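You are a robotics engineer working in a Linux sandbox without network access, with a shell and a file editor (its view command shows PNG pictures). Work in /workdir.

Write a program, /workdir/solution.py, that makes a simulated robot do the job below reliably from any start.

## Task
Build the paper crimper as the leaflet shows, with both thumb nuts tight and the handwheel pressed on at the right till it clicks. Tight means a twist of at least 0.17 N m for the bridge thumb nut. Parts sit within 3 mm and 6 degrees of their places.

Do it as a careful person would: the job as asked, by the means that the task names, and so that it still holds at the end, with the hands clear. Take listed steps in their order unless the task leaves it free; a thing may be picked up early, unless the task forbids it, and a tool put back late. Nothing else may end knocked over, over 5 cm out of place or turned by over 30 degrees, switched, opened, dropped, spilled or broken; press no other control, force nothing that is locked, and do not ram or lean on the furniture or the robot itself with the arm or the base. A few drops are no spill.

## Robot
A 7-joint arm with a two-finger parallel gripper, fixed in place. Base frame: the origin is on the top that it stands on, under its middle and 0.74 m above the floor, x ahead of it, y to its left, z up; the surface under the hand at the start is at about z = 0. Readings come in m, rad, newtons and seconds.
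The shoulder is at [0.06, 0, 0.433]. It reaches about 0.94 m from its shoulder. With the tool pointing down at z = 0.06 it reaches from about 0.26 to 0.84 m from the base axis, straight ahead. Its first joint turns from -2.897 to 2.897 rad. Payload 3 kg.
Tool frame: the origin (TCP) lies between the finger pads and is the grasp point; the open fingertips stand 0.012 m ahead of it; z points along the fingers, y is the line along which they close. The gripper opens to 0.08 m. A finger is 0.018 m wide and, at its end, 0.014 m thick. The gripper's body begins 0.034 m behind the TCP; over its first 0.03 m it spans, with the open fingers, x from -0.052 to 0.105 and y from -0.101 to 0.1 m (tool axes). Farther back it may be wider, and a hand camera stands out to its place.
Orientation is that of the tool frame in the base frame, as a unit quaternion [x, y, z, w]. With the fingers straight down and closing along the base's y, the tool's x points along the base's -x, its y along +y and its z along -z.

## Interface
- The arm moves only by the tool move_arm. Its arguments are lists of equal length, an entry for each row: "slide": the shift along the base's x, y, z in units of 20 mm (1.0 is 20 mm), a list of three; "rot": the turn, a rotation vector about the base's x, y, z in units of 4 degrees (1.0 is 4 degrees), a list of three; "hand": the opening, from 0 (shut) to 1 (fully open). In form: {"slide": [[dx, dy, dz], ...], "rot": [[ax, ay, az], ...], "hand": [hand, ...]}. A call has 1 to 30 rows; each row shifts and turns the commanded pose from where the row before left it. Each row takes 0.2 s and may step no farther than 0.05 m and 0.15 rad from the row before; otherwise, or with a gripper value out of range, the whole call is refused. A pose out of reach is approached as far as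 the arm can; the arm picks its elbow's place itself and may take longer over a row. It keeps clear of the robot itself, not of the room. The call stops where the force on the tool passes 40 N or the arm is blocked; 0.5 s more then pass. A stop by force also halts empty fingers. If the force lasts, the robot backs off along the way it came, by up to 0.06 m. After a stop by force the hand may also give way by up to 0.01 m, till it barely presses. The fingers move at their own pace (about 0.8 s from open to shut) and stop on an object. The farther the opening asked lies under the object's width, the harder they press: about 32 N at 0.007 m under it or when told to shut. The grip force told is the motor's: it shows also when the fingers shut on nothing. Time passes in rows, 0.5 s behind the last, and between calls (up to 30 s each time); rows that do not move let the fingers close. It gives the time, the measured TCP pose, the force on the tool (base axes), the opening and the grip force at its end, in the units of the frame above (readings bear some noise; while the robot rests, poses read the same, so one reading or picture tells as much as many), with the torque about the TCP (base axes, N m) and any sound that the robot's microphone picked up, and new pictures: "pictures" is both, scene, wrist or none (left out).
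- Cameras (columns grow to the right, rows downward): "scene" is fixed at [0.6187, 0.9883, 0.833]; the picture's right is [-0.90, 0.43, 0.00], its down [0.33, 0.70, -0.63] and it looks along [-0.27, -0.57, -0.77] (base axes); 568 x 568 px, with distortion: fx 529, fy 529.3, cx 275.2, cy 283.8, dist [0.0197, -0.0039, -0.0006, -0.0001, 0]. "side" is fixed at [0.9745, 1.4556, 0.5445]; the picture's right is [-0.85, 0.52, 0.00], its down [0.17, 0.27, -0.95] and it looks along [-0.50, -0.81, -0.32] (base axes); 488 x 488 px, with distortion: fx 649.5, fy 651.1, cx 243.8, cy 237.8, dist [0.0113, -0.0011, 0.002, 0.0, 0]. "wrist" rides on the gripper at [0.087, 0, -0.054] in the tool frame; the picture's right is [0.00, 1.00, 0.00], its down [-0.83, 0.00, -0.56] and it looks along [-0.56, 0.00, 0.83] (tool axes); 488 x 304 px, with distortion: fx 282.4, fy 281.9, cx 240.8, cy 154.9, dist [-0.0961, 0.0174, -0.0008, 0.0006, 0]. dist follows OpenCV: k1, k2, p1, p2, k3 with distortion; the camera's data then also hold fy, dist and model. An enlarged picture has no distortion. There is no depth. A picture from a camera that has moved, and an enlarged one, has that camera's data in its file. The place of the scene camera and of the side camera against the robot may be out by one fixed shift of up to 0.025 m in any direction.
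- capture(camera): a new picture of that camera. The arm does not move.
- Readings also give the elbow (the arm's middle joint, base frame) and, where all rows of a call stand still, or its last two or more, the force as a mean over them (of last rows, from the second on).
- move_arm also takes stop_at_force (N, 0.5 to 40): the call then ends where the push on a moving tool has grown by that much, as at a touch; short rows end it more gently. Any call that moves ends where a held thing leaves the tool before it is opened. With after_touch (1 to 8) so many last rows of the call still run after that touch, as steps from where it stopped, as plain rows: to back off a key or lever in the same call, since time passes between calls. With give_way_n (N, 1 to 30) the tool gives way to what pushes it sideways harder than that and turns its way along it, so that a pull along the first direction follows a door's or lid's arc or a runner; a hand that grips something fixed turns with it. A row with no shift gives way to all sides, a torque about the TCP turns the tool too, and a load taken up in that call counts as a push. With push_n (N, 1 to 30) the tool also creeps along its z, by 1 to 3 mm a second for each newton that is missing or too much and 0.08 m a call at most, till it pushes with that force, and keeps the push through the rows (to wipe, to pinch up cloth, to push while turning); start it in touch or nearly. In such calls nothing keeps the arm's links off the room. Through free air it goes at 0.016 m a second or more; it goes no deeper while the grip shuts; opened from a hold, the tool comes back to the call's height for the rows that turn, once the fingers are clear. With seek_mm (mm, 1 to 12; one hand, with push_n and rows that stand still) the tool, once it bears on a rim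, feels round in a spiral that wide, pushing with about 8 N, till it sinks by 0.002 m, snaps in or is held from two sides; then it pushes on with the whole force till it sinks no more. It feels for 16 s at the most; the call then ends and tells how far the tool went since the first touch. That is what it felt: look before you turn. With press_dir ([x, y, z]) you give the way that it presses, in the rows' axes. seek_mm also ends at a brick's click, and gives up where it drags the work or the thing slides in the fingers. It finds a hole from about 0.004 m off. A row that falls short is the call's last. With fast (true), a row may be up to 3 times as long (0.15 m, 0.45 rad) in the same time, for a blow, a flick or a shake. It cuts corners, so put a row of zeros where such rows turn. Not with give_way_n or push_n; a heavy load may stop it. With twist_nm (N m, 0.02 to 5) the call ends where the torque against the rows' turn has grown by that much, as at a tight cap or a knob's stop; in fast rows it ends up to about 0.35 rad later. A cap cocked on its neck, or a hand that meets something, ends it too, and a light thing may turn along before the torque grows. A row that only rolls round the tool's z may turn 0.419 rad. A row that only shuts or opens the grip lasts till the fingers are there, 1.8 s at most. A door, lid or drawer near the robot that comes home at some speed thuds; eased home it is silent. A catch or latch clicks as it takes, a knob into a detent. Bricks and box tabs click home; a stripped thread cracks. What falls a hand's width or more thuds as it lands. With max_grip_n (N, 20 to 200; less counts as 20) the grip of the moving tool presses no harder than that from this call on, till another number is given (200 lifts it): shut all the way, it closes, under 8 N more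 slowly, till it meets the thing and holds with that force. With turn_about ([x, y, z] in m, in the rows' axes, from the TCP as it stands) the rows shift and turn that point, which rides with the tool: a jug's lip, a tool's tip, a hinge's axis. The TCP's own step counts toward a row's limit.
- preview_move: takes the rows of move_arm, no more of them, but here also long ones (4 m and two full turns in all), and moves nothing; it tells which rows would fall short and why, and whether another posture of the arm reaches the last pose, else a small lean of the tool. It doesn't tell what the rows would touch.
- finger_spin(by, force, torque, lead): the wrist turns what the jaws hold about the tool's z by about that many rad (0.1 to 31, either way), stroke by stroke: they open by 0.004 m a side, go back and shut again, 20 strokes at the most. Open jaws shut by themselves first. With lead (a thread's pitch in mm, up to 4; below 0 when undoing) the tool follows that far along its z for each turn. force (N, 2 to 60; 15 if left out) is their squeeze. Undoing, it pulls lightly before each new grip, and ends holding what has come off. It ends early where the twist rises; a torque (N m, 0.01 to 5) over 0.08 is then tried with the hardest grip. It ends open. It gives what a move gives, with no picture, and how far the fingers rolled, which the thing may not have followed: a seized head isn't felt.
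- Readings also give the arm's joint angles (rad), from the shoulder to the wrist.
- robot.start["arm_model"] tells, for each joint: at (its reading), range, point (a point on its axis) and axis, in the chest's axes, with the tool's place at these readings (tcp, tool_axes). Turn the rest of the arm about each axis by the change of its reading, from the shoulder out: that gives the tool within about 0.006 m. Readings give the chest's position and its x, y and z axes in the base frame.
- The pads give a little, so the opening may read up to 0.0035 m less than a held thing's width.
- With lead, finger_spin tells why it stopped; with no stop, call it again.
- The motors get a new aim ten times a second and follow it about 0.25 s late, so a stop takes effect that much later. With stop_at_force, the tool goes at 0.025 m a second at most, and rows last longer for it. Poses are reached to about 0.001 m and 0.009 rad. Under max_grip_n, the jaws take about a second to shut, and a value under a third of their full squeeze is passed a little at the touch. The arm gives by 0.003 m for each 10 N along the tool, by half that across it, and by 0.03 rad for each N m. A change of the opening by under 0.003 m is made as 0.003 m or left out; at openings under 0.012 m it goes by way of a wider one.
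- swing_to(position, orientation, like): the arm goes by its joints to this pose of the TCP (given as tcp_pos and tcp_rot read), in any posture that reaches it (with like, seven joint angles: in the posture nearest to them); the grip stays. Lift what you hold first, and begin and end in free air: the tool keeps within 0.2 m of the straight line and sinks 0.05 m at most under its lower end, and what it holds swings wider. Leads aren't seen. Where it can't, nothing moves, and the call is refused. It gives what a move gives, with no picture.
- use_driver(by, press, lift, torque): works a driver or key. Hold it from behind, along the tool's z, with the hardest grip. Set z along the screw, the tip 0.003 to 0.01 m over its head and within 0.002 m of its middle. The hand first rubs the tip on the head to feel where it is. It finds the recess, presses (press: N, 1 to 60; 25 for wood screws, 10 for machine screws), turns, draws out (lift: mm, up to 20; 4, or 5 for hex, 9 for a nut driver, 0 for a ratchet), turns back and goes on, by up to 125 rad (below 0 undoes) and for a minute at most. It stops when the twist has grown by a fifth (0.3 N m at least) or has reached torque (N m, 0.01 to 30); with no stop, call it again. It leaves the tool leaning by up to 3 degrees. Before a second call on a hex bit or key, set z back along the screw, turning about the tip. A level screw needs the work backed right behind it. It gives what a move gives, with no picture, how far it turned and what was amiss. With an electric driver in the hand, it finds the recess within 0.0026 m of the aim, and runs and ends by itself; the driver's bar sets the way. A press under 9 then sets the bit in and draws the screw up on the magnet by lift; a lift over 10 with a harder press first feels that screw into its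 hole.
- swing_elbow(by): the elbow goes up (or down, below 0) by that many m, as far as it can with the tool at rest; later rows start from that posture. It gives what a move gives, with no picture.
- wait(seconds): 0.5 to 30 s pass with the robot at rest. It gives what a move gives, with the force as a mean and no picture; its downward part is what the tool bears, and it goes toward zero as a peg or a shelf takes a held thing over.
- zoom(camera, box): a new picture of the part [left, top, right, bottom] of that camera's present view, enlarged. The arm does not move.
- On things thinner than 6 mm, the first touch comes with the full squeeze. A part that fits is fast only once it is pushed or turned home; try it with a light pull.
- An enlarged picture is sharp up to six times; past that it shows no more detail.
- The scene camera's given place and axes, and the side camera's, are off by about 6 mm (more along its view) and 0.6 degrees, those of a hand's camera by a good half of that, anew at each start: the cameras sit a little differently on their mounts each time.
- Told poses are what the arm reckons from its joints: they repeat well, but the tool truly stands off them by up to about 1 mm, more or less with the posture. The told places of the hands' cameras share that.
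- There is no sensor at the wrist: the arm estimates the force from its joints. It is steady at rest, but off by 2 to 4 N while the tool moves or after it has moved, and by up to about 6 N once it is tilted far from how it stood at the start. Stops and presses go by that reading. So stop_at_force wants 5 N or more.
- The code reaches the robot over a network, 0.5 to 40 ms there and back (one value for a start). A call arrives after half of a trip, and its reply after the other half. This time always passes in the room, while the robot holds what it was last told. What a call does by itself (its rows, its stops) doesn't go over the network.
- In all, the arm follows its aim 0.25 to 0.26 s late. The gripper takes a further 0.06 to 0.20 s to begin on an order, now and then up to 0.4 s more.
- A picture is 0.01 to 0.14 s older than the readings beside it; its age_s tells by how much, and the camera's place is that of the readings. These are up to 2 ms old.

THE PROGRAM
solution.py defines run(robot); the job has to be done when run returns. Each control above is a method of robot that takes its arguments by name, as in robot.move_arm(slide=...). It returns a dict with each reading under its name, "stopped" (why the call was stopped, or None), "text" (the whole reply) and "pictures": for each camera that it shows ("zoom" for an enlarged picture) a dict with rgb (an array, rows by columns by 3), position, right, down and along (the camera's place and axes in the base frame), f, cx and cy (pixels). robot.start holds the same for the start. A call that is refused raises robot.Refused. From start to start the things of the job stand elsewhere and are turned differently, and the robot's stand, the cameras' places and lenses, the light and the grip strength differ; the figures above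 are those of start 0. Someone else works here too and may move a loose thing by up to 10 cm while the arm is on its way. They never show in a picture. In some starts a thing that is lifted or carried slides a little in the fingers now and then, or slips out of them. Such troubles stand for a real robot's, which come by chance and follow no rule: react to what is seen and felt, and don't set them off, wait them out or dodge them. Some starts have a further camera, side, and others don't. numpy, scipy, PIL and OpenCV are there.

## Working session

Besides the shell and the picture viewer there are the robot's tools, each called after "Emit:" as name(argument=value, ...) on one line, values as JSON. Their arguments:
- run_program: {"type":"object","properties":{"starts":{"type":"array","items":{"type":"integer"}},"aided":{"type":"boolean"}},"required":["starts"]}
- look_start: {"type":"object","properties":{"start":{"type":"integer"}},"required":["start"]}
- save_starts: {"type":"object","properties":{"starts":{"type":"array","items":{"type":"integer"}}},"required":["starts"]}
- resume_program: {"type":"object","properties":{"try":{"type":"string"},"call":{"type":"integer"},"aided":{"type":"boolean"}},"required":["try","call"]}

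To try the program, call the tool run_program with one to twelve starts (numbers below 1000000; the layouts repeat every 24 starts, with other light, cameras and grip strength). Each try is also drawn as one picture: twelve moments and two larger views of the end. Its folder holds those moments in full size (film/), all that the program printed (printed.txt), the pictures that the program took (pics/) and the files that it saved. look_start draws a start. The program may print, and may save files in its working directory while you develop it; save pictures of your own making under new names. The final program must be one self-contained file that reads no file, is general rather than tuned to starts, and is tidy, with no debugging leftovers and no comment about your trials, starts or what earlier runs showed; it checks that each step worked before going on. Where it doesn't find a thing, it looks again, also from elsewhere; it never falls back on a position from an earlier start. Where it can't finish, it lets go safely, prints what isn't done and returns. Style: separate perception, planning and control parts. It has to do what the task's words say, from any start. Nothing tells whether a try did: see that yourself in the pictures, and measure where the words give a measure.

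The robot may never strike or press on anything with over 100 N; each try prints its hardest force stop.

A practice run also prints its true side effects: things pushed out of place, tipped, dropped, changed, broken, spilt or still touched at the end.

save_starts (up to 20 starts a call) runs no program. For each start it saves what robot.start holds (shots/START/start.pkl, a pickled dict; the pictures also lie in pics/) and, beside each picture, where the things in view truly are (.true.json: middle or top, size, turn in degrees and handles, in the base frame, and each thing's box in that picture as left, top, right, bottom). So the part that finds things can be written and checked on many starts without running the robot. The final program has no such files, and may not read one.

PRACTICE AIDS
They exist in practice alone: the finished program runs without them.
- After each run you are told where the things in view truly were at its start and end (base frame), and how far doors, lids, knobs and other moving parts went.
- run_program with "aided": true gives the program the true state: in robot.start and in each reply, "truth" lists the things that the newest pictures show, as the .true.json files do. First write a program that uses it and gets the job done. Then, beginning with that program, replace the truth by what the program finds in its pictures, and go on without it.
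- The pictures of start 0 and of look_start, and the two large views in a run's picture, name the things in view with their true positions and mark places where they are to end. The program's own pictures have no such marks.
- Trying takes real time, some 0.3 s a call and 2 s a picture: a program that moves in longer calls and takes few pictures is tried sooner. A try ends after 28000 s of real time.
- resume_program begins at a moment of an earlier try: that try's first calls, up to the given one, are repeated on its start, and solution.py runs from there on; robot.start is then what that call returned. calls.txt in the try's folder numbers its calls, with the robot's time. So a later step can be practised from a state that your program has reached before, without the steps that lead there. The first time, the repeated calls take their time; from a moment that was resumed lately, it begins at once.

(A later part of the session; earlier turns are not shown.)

View /workdir/tmp/a.png

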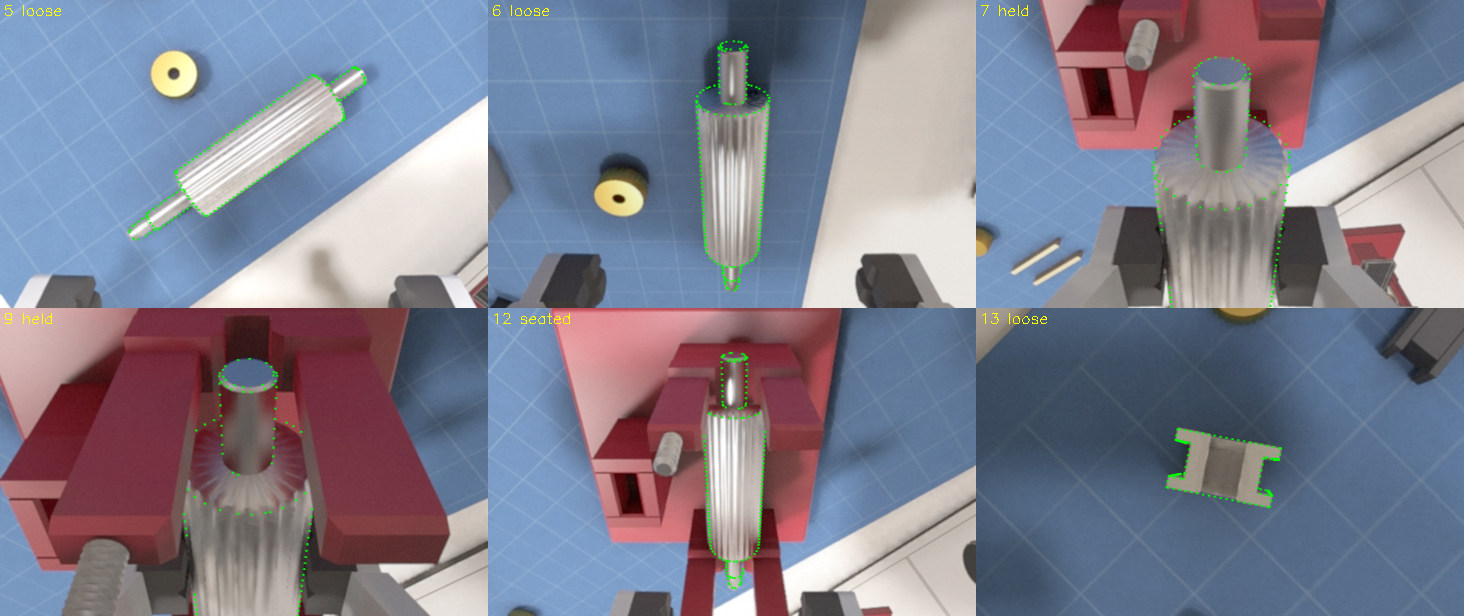

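```bash
cd /workdir; ls; wc -l src/*.py dev/*.py; cat build.sh; cat src/a_geometry.py src/b_models.py
```

```text
__pycache__
build.sh
dev
pics
runs
shots
solution.py
src
start0
tmp
   174 src/a_geometry.py
   347 src/b_models.py
   272 src/c_vision.py
   254 src/d_search.py
   168 src/e_world.py
   381 src/f_planning.py
    72 src/g_control.py
   326 src/h_job.py
    58 dev/base.py
    24 dev/e1.py
    27 dev/e2.py
    14 dev/e3.py
    27 dev/e4.py
   117 dev/fit0.py
    32 dev/kin.py
    83 dev/tail.py
     6 dev/x1.py
  2382 total
#!/bin/bash
# build.sh [dev [extra.py]]
cd /workdir; cat src/[a-z]_*.py > solution.py
if [ "$1" = dev ]; then cat dev/tail.py >> solution.py; [ -n "$2" ] && cat "$2" >> solution.py; fi
python -m py_compile solution.py && wc -l solution.py
"""Builds the paper crimper as its leaflet shows.

The program has six parts: geometry, models of the things, perception (model edges fitted to
pictures), planning (reach, clearance, grips and routes), control of the arm, and the job itself.
Poses are 4 x 4 matrices in metres; the models are written in millimetres.
"""
import itertools
from dataclasses import dataclass, field
from functools import cache, cached_property

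import cv2
import numpy as np
from scipy.linalg import block_diag
from scipy.spatial import ConvexHull
from scipy.spatial.transform import Rotation


class Setback(Exception):
    """Something went wrong that another attempt may mend."""


# ================================================================================================
# Geometry
# ================================================================================================

MM = 1e-3
AXIS_X, AXIS_Y, UP = np.eye(3)
SIDES = (1, -1)


def unit(vectors):
    return vectors / np.maximum(np.linalg.norm(vectors, axis=-1, keepdims=True), 1e-12)


def pose(place=(0, 0, 0), turn=(0, 0, 0)):
    """The pose with this origin and this rotation vector."""
    matrix = np.eye(4)
    matrix[:3, :3] = cv2.Rodrigues(np.array(turn, float))[0]
    matrix[:3, 3] = place
    return matrix


def at_mm(x=0, y=0, z=0):
    return pose(np.array([x, y, z]) * MM)


def turned(axis, degrees):
    return pose(turn=np.asarray(axis) * np.radians(degrees))


def from_axes(place, x, y, z):
    matrix = pose(place)
    left, _, right = np.linalg.svd(np.column_stack([x, y, z]))
    matrix[:3, :3] = left @ right
    return matrix


def inverse(matrix):
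    return np.linalg.inv(matrix)


def carry(matrix, points):
    return points @ matrix[:3, :3].T + matrix[:3, 3]


def shifted(matrix, shift):
    return pose(shift) @ matrix


def difference(start, end):
    """Shift and rotation vector, in the outer axes, from one pose (or many) to another."""
    rotation = end[..., :3, :3] @ np.swapaxes(start[..., :3, :3], -1, -2)
    shift = end[..., :3, 3] - start[..., :3, 3]
    return np.concatenate([shift, Rotation.from_matrix(rotation).as_rotvec()], axis=-1)


def nudged(matrix, change):
    """The pose after a shift and a turn about its own origin, as difference gives them."""
    result = pose(turn=change[3:]) @ matrix
    result[:3, 3] = matrix[:3, 3] + change[:3]
    return result


def apart(first, second):
    """Distance in m and angle in degrees between two poses."""
    change = difference(first, second)
    return np.linalg.norm(change[:3]), np.degrees(np.linalg.norm(change[3:]))


def between(start, end, step, turn_step=0.12):
    """Poses along the straight way, without its start, no farther apart than the steps."""
    change = difference(start, end)
    count = max(np.linalg.norm(change[:3]) / step, np.linalg.norm(change[3:]) / turn_step, 1)
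    count = int(np.ceil(count - 1e-6))
    return [nudged(start, change * k / count) for k in range(1, count + 1)]


def heading(vector):
    return np.degrees(np.arctan2(vector[1], vector[0]))


def grid(*ranges):
    return np.stack(np.meshgrid(*ranges, indexing="ij"), axis=-1).reshape(-1, len(ranges))


def spread(half, step):
    """Values from -half to half, a step apart, with zero among them."""
    count = int(half / step + 1e-6)
    return np.arange(-count, count + 1) * step


def ramp(values, low, high):
    return np.clip((values - low) / (high - low), 0, 1)


@dataclass
class Boxes:
    """Oriented boxes: what clearances are reckoned with."""
    poses: np.ndarray
    halves: np.ndarray

    @staticmethod
    def of(*spans):
        """Boxes from (x0, x1, y0, y1, z0, z1) in mm."""
        spans = np.array(spans, float).reshape(-1, 3, 2) * MM
        return Boxes(np.array([pose(span.mean(1)) for span in spans]), np.ptp(spans, axis=2) / 2)

    def __add__(self, other):
        return Boxes(np.concatenate([self.poses, other.poses]),
                     np.concatenate([self.halves, other.halves]))

    def placed(self, matrix):
        return Boxes(matrix @ self.poses, self.halves)

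    def grown(self, margin):
        return Boxes(self.poses, self.halves + margin)

    def lowest(self, carriers):
        """The height of the lowest corner, for each pose of what carries the boxes."""
        rows = (carriers[:, None] @ self.poses)[..., 2, :]
        return (rows[..., 3] - (np.abs(rows[..., :3]) * self.halves).sum(-1)).min(1)

    def distances(self, points):
        """How far each point is from each box."""
        axes = self.poses[:, :3, :3]
        local = np.tensordot(points, axes, (-1, 1)) - np.einsum("oi,oij->oj", self.poses[:, :3, 3], axes)
        return np.linalg.norm(np.maximum(np.abs(local) - self.halves, 0), axis=-1)

    def gap(self, carriers, others, enough):
        """The clearance from other boxes, up to enough, for each pose of what carries these."""
        poses = carriers[:, None] @ self.poses
        rough = others.distances(poses[..., :3, 3]) - np.linalg.norm(self.halves, axis=1)[:, None]
        carrier, mine, theirs = np.nonzero(rough < enough)
        relative = inverse(others.poses)[theirs] @ poses[carrier, mine]
        gaps = np.full(len(carriers), enough)
        np.minimum.at(gaps, carrier, separation(relative, others.halves[theirs], self.halves[mine]))
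        return gaps


def separation(relative, first, second):
    """The widest gap between pairs of boxes along their fifteen separating axes."""
    rotation, offset = relative[:, :3, :3], relative[:, :3, 3]
    size = np.abs(rotation)
    faces = np.abs(offset) - first - np.einsum("nij,nj->ni", size, second)
    backs = (np.abs(np.einsum("ni,nij->nj", offset, rotation)) - second
             - np.einsum("ni,nij->nj", first, size))
    a, b = [1, 2, 0], [2, 0, 1]
    edges = (np.abs(offset[:, b, None] * rotation[:, a] - offset[:, a, None] * rotation[:, b])
             - first[:, a, None] * size[:, b] - first[:, b, None] * size[:, a]
             - second[:, None, a] * size[:, :, b] - second[:, None, b] * size[:, :, a])
    edges = np.where(size < 0.999, edges / np.sqrt(np.maximum(1 - size ** 2, 1e-6)), -1)
    return np.column_stack([faces, backs, edges.reshape(-1, 9)]).max(1, initial=-1)


# ================================================================================================
# Models: the things as unions of convex solids, each given by its corners in mm
# ================================================================================================

def stack(*levels):
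    """A solid through level rectangles (z, x0, x1, y0, y1)."""
    return np.array([(x, y, z) for z, x0, x1, y0, y1 in levels
                     for x in (x0, x1) for y in (y0, y1)], float)


def cuboid(x0, x1, y0, y1, z0, z1):
    return stack((z0, x0, x1, y0, y1), (z1, x0, x1, y0, y1))


def prism_x(x0, x1, outline):
    return np.array([(x, y, z) for x in (x0, x1) for y, z in outline], float)


def prism_y(y0, y1, outline):
    return np.array([(x, y, z) for y in (y0, y1) for x, z in outline], float)


def lathe(profile, at=(0, 0, 0), along_x=False, count=24):
    """A solid of revolution through (height, radius) pairs."""
    angles = np.arange(count) * 2 * np.pi / count
    circle = np.column_stack([np.cos(angles), np.sin(angles)]) * 2 / (1 + np.cos(np.pi / count))
    corners = np.concatenate([np.column_stack([radius * circle, np.full(count, height)])
                              for height, radius in profile])
    return np.roll(corners, int(along_x), axis=1) + at


def rounded(half_x, half_y, radius, z):
    """A level rectangle with round corners."""
    angles = np.radians(np.arange(0, 91, 22.5))
    corner = np.column_stack([half_x - radius * (1 - np.cos(angles)),
                              half_y - radius * (1 - np.sin(angles)), np.full(len(angles), z)])
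    return np.concatenate([corner * (sx, sy, 1) for sx in SIDES for sy in SIDES])


def cushion(half_x, half_y, z0, z1, radius):
    """A slab with all its edges rounded."""
    angles = np.radians(np.arange(0, 91, 22.5))
    insets = zip(radius * (1 - np.cos(angles)), radius * (1 - np.sin(angles)))
    return np.concatenate([rounded(half_x - inset, half_y - inset, radius - inset + 0.01, z)
                           for inset, drop in insets for z in (z0 + drop, z1 - drop)])


class Body:
    """A union of convex solids that can hide points from a camera."""

    def __init__(self, solids):
        self.hulls = [ConvexHull(solid * MM) for solid in solids]
        self.corners = np.concatenate([hull.points for hull in self.hulls])
        self.faces = [hull.equations[np.unique(hull.equations.round(5) + 0.0, axis=0,
                                               return_index=True)[1]] for hull in self.hulls]
        self.planes = np.concatenate(self.faces)
        self.firsts = np.cumsum([0] + [len(faces) for faces in self.faces[:-1]])
        self.middle = (self.corners.min(0) + self.corners.max(0)) / 2
        self.radius = np.linalg.norm(self.corners - self.middle, axis=1).max()

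    def hides(self, points, eye):
        heights = points @ self.planes[:, :3].T + self.planes[:, 3] + 2e-5
        slopes = unit(eye - points) @ self.planes[:, :3].T
        slopes[np.abs(slopes) < 1e-9] = 1e-9
        crossings = -heights / slopes
        enters = np.maximum.reduceat(np.where(slopes < 0, crossings, -9), self.firsts, axis=1)
        leaves = np.minimum.reduceat(np.where(slopes > 0, crossings, 9), self.firsts, axis=1)
        return ((leaves > enters) & (leaves > 2e-4)).any(1)

    def within(self, points):
        """For each point and each solid, whether the point lies inside."""
        return np.stack([(points @ faces[:, :3].T + faces[:, 3]).max(1) < 0
                         for faces in self.faces], axis=1)


class Shape(Body):
    """A body with sample points on its edges and on marks (outlines drawn on its faces)."""

    def __init__(self, solids, marks=(), spacing=1.0):
        super().__init__(solids)
        edges = np.array([*self._creases(), *self._outlines(marks)])
        starts, spans = edges[:, :3], edges[:, 3:6] - edges[:, :3]
        lengths = np.linalg.norm(spans, axis=1) / (spacing * MM)
        sums = np.concatenate([[0], np.cumsum(lengths)])
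        stations = np.arange(0.5, sums[-1])
        edge = np.searchsorted(sums, stations) - 1
        points = starts[edge] + spans[edge] * ((stations - sums[edge]) / lengths[edge])[:, None]
        tangents, owners = unit(spans[edge]), edges[edge, 13].astype(int)
        normals = edges[edge, 6:12].reshape(-1, 2, 3)
        keep = (owners < 0) | self._outer(points, tangents, normals[:, 0], owners)
        self.points, self.tangents, self.normals = points[keep], tangents[keep], normals[keep]
        self.smooth, self.drawn = edges[edge, 12][keep] > 0, owners[keep] < 0
        lattice = grid(*np.linspace(self.corners.min(0), self.corners.max(0), 12).T[:, 1:-1])
        inner = lattice[self.within(lattice).any(1)]
        self.filling = inner[np.linspace(0, len(inner) - 1, 37).astype(int)]

    def _creases(self):
        for owner, hull in enumerate(self.hulls):
            normals = hull.equations[:, :3]
            for face, (corners, neighbours) in enumerate(zip(hull.simplices, hull.neighbors)):
                for opposite, other in enumerate(neighbours):
                    bend = normals[face] @ normals[other]
                    if other > face and bend < 0.99999:
                        start, end = hull.points[np.delete(corners, opposite)]
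                        smooth = bend > 0.91 and len(hull.points) > 20
                        yield *start, *end, *normals[face], *normals[other], smooth, owner

    @staticmethod
    def _outlines(marks):
        for mark in marks:
            for start, end in zip(mark * MM, np.roll(mark, 1, axis=0) * MM):
                yield *start, *end, *UP, *UP, False, -1

    def _outer(self, points, tangents, normals, owners):
        """Which samples lie on an edge of the union, rather than on a seam between solids."""
        across = np.cross(tangents, normals)
        around = np.array([self.within(points + 1e-4 * (np.cos(a) * normals + np.sin(a) * across))
                           for a in (np.arange(16) + 0.5) * np.pi / 8])
        filled = around.any(2).mean(0)
        own = around[:, np.arange(len(owners)), owners].mean(0)
        return (filled == own) | (filled < 0.45) | ((filled > 0.6) & (filled < 0.9))

    def visible(self, eye):
        """The samples that show as edges from this place."""
        facing = np.einsum("ni,nki->nk", eye - self.points, self.normals)
        showing = np.where(self.smooth, facing.prod(1) < 0, (facing > 0).any(1) | self.drawn)
        index = np.flatnonzero(showing)
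        return index[~self.hides(self.points[index], eye)]


@dataclass(eq=False)
class Kind:
    """A sort of thing: how it looks, lies and is gripped."""
    name: str
    colour: str
    shape: Shape
    boxes: Boxes
    rests: list                                   # its own directions that can point up
    twins: list = field(default_factory=list)     # turns that leave it looking the same
    spindle: np.ndarray = None                    # its axis, where it is round
    stand: float = 0.0                            # the height of its stand on the mat
    widths: dict = field(default_factory=dict)    # mm across, by the axis that the jaws close along
    waist: tuple = (0, 0, 0)                      # mm, where it is best gripped

    def depth(self, up):
        """How far it reaches below its origin with this direction of its own pointing up."""
        return -(self.shape.corners @ up).min()

    def alike(self, placing):
        return [placing] + [placing @ twin for twin in self.twins]

    def mismatch(self, first, second):
        """By how many m and degrees two poses of it differ, as far as that shows."""
        distance = np.linalg.norm(carry(first, self.shape.middle) - carry(second, self.shape.middle))
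        turns = [first[:3, :3].T @ other[:3, :3] for other in self.alike(second)]
        cosine = max((np.trace(turn) - 1) / 2 if self.spindle is None
                     else self.spindle @ turn @ self.spindle for turn in turns)
        return distance, np.degrees(np.arccos(np.clip(cosine, -1, 1)))


ROLLER_Y = 17.5       # mm from the frame's middle to the line of the rollers
POST_X = 51.0
STUD_Y = 19.0
SOCKET_Y = -32.5
MAT_TOP = 6 * MM
MAT_HALF = np.array([0.38, 0.16])
HALF_TURN = turned(UP, 180)


def fork(x0, x1, half, floor, mouth, top, flare, y=0.0):
    """The two prongs beside a slot that takes a roller's shaft."""
    outline = [(5.3, floor), (half, floor), (half, top), (flare, top), (5.3, mouth)]
    return [prism_x(x0, x1, [(y + side * d, z) for d, z in outline]) for side in SIDES]


def frame_kind():
    y, k = ROLLER_Y, SOCKET_Y
    solids = [cushion(75, 67.5, 2.4, 16.1, 3.8), cuboid(-20, 20, k - 13, k + 13, 16.1, 43.8)]
    spans = [(-75, 75, -67.5, 67.5, 0, 16.1), (-20, 20, k - 13, k + 13, 16, 59.6)]
    for s in SIDES:
        solids.append(cuboid(s * 43.1, s * 58.8, y - 25.9, y + 25.9, 16.1, 44.7))
        solids += fork(s * 43.1, s * 58.8, 25.9, 44.7, 52.6, 55.4, 7.7, y)
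        spans.append((s * 43.1, s * 58.8, y - 26, y + 26, 16, 55.4))
        for t in SIDES:
            solids.append(stack(*[(z, s * (46.5 + dx), s * (55.4 - dx), y + t * inner, y + t * 25.9)
                                  for z, dx, inner in [(55.4, 0, 10.3), (97.9, 0, 10.3),
                                                       (100, 1.05, 12.2)]]))
            spans.append((s * 46.5, s * 55.5, y + t * 10.3, y + t * 26, 55, 100))
        solids.append(lathe([(100, 3), (114.4, 3), (116, 2)], (s * POST_X, y + s * STUD_Y, 0)))
        spans.append((s * 48, s * 54, y + s * 16, y + s * 22, 100, 116))
        solids.append(prism_y(k - 13, k + 13, [(s * x, z) for x, z in [
            (12.5, 43.8), (20, 43.8), (20, 59.6), (13.6, 59.6), (12.5, 58.2)]]))
        solids.append(prism_x(-12.5, 12.5, [(k + s * d, z) for d, z in [
            (5.45, 43.8), (13, 43.8), (13, 59.6), (6.55, 59.6), (5.45, 58.2)]]))
    return Kind("frame", "red", Shape(solids, spacing=2.5), Boxes.of(*spans), [UP])


def roller_kind(name, colour, right_end, twins):
    """A fluted roller along x with the given profiles of shaft at its right end."""
    profiles = [[(-41.8, 13.7), (41.8, 13.7)], [(-62, 4.4), (-61.4, 4.95), (-41.8, 4.95)], *right_end]
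    shape = Shape([lathe(profile, along_x=True) for profile in profiles], spacing=1.2)
    boxes = Boxes.of((-42, 42, -14, 14, -14, 14), (-62, right_end[-1][-1][0], -5, 5, -5, 5))
    return Kind(name, colour, shape, boxes, [UP], twins, AXIS_X, 4 * MM, {1: 28})


def bearing_kind():
    solids = []
    for x0, x1, half in [(-4.95, 4.95, 9.95), (4.95, 8, 14), (-8, -4.95, 14)]:
        solids += [cuboid(x0, x1, -half, half, 0, 17.4), *fork(x0, x1, half, 17.4, 25.9, 28, 7.2)]
    return Kind("white bearing block", "bright", Shape(solids, spacing=0.8),
                Boxes.of((-8, 8, -14, 14, 0, 28)), [UP, AXIS_X, AXIS_Y, -UP], [HALF_TURN],
                widths={0: 16, 1: 28}, waist=(0, 0, 14))


def pressure_kind():
    solids = [cuboid(-5, 5, -9.9, 9.9, 0, 16)] + [cuboid(5 * s, 8 * s, -14, 14, 0, 16) for s in SIDES]
    flips = [at_mm(z=16) @ turned(axis, 180) for axis in (AXIS_X, AXIS_Y)]
    return Kind("black pressure block", "black", Shape(solids, spacing=0.7),
                Boxes.of((-8, 8, -14, 14, 0, 16)), [UP, AXIS_X, AXIS_Y], [HALF_TURN, *flips],
                widths={0: 16, 1: 28}, waist=(0, 0, 8))


def bridge_kind():
    plate = np.concatenate([rounded(66, 27, 6.8, z) for z in (0, 7)])
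    holes = [lathe([(z, 3)], (s * POST_X, s * STUD_Y, 0)) for s in SIDES for z in (0, 7)]
    return Kind("silver bridge", "bright", Shape([plate], holes, spacing=1.2),
                Boxes.of((-66, 66, -27, 27, 0, 7)), [UP, -UP], [HALF_TURN], stand=7.5 * MM,
                widths={1: 54}, waist=(0, 0, 3.5))


def nut_kind():
    body = lathe([(0, 11.5), (1.2, 12.4), (10.5, 12.4), (12, 11.5)])
    shape = Shape([body], [lathe([(z, 3.2)]) for z in (0, 12)], spacing=0.7)
    return Kind("thumb nut", "gold", shape, Boxes.of((-12, 12, -12, 12, 0, 12)), [UP, AXIS_X],
                [at_mm(z=12) @ turned(AXIS_X, 180)], UP, widths={1: 25}, waist=(0, 0, 6))


def feed_kind():
    solids = [cuboid(-28, 28, -30, 30, 15.5, 19.3), cuboid(-12, 12, -5, 5, 0, 15.5)]
    solids += [cuboid(25 * s, 28 * s, -30, 30, 19.3, 25) for s in SIDES]
    boxes = Boxes.of((-28, 28, -30, 30, 15.5, 25), (-12, 12, -5, 5, 0, 15.5))
    tipped = unit(np.array([0, 15.5, 25]))
    return Kind("feed plate", "black", Shape(solids, spacing=1.2), boxes, [UP, tipped, -UP],
                [HALF_TURN], widths={0: 56, 1: 60}, waist=(0, 0, 20))


def wheel_kind():
    disc = lathe([(-4, 23), (-2, 24.7), (10, 24.7), (12, 23)], along_x=True)
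    hub = lathe([(-12, 10), (-4, 10)], along_x=True)
    shape = Shape([disc, hub], [lathe([(-12, 4.2)], along_x=True)])
    boxes = Boxes.of((-4, 12, -25, 25, -25, 25), (-12, -4, -10, 10, -10, 10))
    return Kind("handwheel", "black", shape, boxes, [UP, -AXIS_X, AXIS_X], [], AXIS_X, 3 * MM,
                {1: 50}, (4, 0, 0))


FRAME = frame_kind()
DRIVE_ROLLER = roller_kind("silver drive roller", "bright",
                           [[(41.8, 4.95), (66, 4.95)], [(66, 4), (75, 4), (78, 3)]], [])
TOP_ROLLER = roller_kind("gold top roller", "gold", [[(41.8, 4.95), (61.4, 4.95), (62, 4.4)]],
                         [HALF_TURN])
BEARING = bearing_kind()
PRESSURE = pressure_kind()
BRIDGE = bridge_kind()
NUT = nut_kind()
FEED_PLATE = feed_kind()
WHEEL = wheel_kind()

# The mat, with the leaflet on its +y side, the rails on it, and the tub and the wall at its ends.
MAT_SPAN = (-380, 380, -160, 160, 0, 6)
MAT = Kind("mat", "blue", Shape([cuboid(*MAT_SPAN)], spacing=8), Boxes.of(MAT_SPAN), [UP])
RAIL_SPANS = [(150, 188, y - 2.5, y + 2.5, 6, 22) for y in (-88, -66)]
RAIL_BOXES = Boxes.of(*RAIL_SPANS)
RAIL_BODY = Body([cuboid(*span) for span in RAIL_SPANS])
SURROUNDINGS = Boxes.of((465, 800, 80, 500, 0, 200), (-1200, -665, -1500, 1500, 0, 1500))

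# The leaflet leans back from its lower edge. It is found by the red patches of its drawings.
LEAFLET_FACE = at_mm(0, -95, 2) @ turned(AXIS_X, 60)
LEAFLET_PATCHES = MM * np.array([
    (-150, 207), (-46, 203), (55, 201), (156, 201), (-148, 112), (-47, 111), (54, 111),
    (150, 104), (-186, 22), (-19, 30), (96, 25), (148, 25)])
LEAFLET_BOXES = (Boxes.of((-210, 210, 0, 305, -60, 0)).placed(LEAFLET_FACE)
                 + Boxes.of((-210, 210, 55, 97, 0, 265)))
LEAFLET_BODY = Body([prism_x(-210, 210, [(-96, 0), (58, 265), (97, 0)])])

# The robot's own plinth, column and post, in the base frame.
PLINTH_SPANS = [(-150, 150, -125, 215, 68, 102), (-100, 125, -75, 75, 0, 330),
                (-210, -100, 120, 220, 100, 1200)]
PLINTH_BOXES = Boxes.of(*PLINTH_SPANS)
PLINTH_BODY = Body([cuboid(*span) for span in PLINTH_SPANS])

# The hand, in the tool frame. A finger is given as it stands with the jaws shut.
FULL_OPENING = 0.08
PLAY = 10 * MM        # how much wider than a thing the jaws open
POINTING_DOWN = turned(AXIS_Y, 180)
FINGERTIP = 12 * MM
PAD_HALF = 9 * MM
FINGER_BODY = Body([stack((11, -9.5, 9.5, 0.1, 14.5), (-8, -10, 10, 0.1, 16),
                          (-24, -12, 12, 0.1, 27), (-36, -12, 12, 0.1, 27))])
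FINGER_BOXES = Boxes.of((-9, 9, 0, 14, -8, 12), (-10, 10, 0, 21, -18, -8),
                        (-10.5, 10.5, 0, 26, -34, -18))
PALM_BOXES = (Boxes.of((-22, 22, -102, 102, -52, -34), (-27, 27, -102, 102, -78, -52),
                       (-32, 32, -102, 102, -105, -78), (-52, -20, -17, 17, -88, -48),
                       (-44, 44, -48, 96, -210, -105))
              + Boxes.of((-28, 28, -6, 6, -6, 6)).placed(at_mm(56, 0, -83.5) @ turned(AXIS_Y, -25.6))
              + Boxes.of((-14, 14, -14, 14, -14, 14)).placed(at_mm(94, 0, -66) @ turned(AXIS_Y, -34)))


def finger_poses(opening):
    return [side @ pose((0, opening / 2, 0)) for side in (np.eye(4), HALF_TURN)]


def hand_boxes(opening):
    first, second = finger_poses(opening)
    return PALM_BOXES + FINGER_BOXES.placed(first) + FINGER_BOXES.placed(second)


@dataclass(eq=False)
class Step:
    """One picture of the leaflet: a part, its seat in the frame and its way there."""
    kind: Kind
    seat: np.ndarray
    way: list                 # mm from the seat, in the frame's axes: where the part halts for a look
    drop: float = 0.3         # mm short of the seat at which the jaws let go

    def stations(self, seat):
        """The poses on the way, then the one at which the part is let go."""
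        return [at_mm(*offset) @ seat for offset in (*self.way, unit(self.way[-1]) * self.drop)]


def from_above(*heights):
    return [np.array([0, 0, height]) for height in heights]


STEPS = [
    Step(DRIVE_ROLLER, at_mm(0, ROLLER_Y, 49.65), from_above(85, 23)),
    *[Step(BEARING, at_mm(s * POST_X, ROLLER_Y, 55.4), from_above(75, 49), 1.5) for s in SIDES],
    Step(TOP_ROLLER, at_mm(0, ROLLER_Y, 77.7), from_above(58, 23)),
    *[Step(PRESSURE, at_mm(s * POST_X, ROLLER_Y, 83.4), from_above(46, 21), 2.5) for s in SIDES],
    Step(BRIDGE, at_mm(0, ROLLER_Y, 100), from_above(38, 20)),
    *[Step(NUT, at_mm(s * POST_X, ROLLER_Y + s * STUD_Y, 107), from_above(30, 13), 0) for s in SIDES],
    Step(FEED_PLATE, at_mm(0, SOCKET_Y, 43.9), [np.array([0, -12, 70]), np.array([0, -12, 22]),
                                                np.array([0, 0, 22])]),
    Step(WHEEL, at_mm(78, ROLLER_Y, 49.65), [np.array([30, 0, 95]), np.array([30, 0, 0]),
                                             np.array([17, 0, 0])], 0),
]
```

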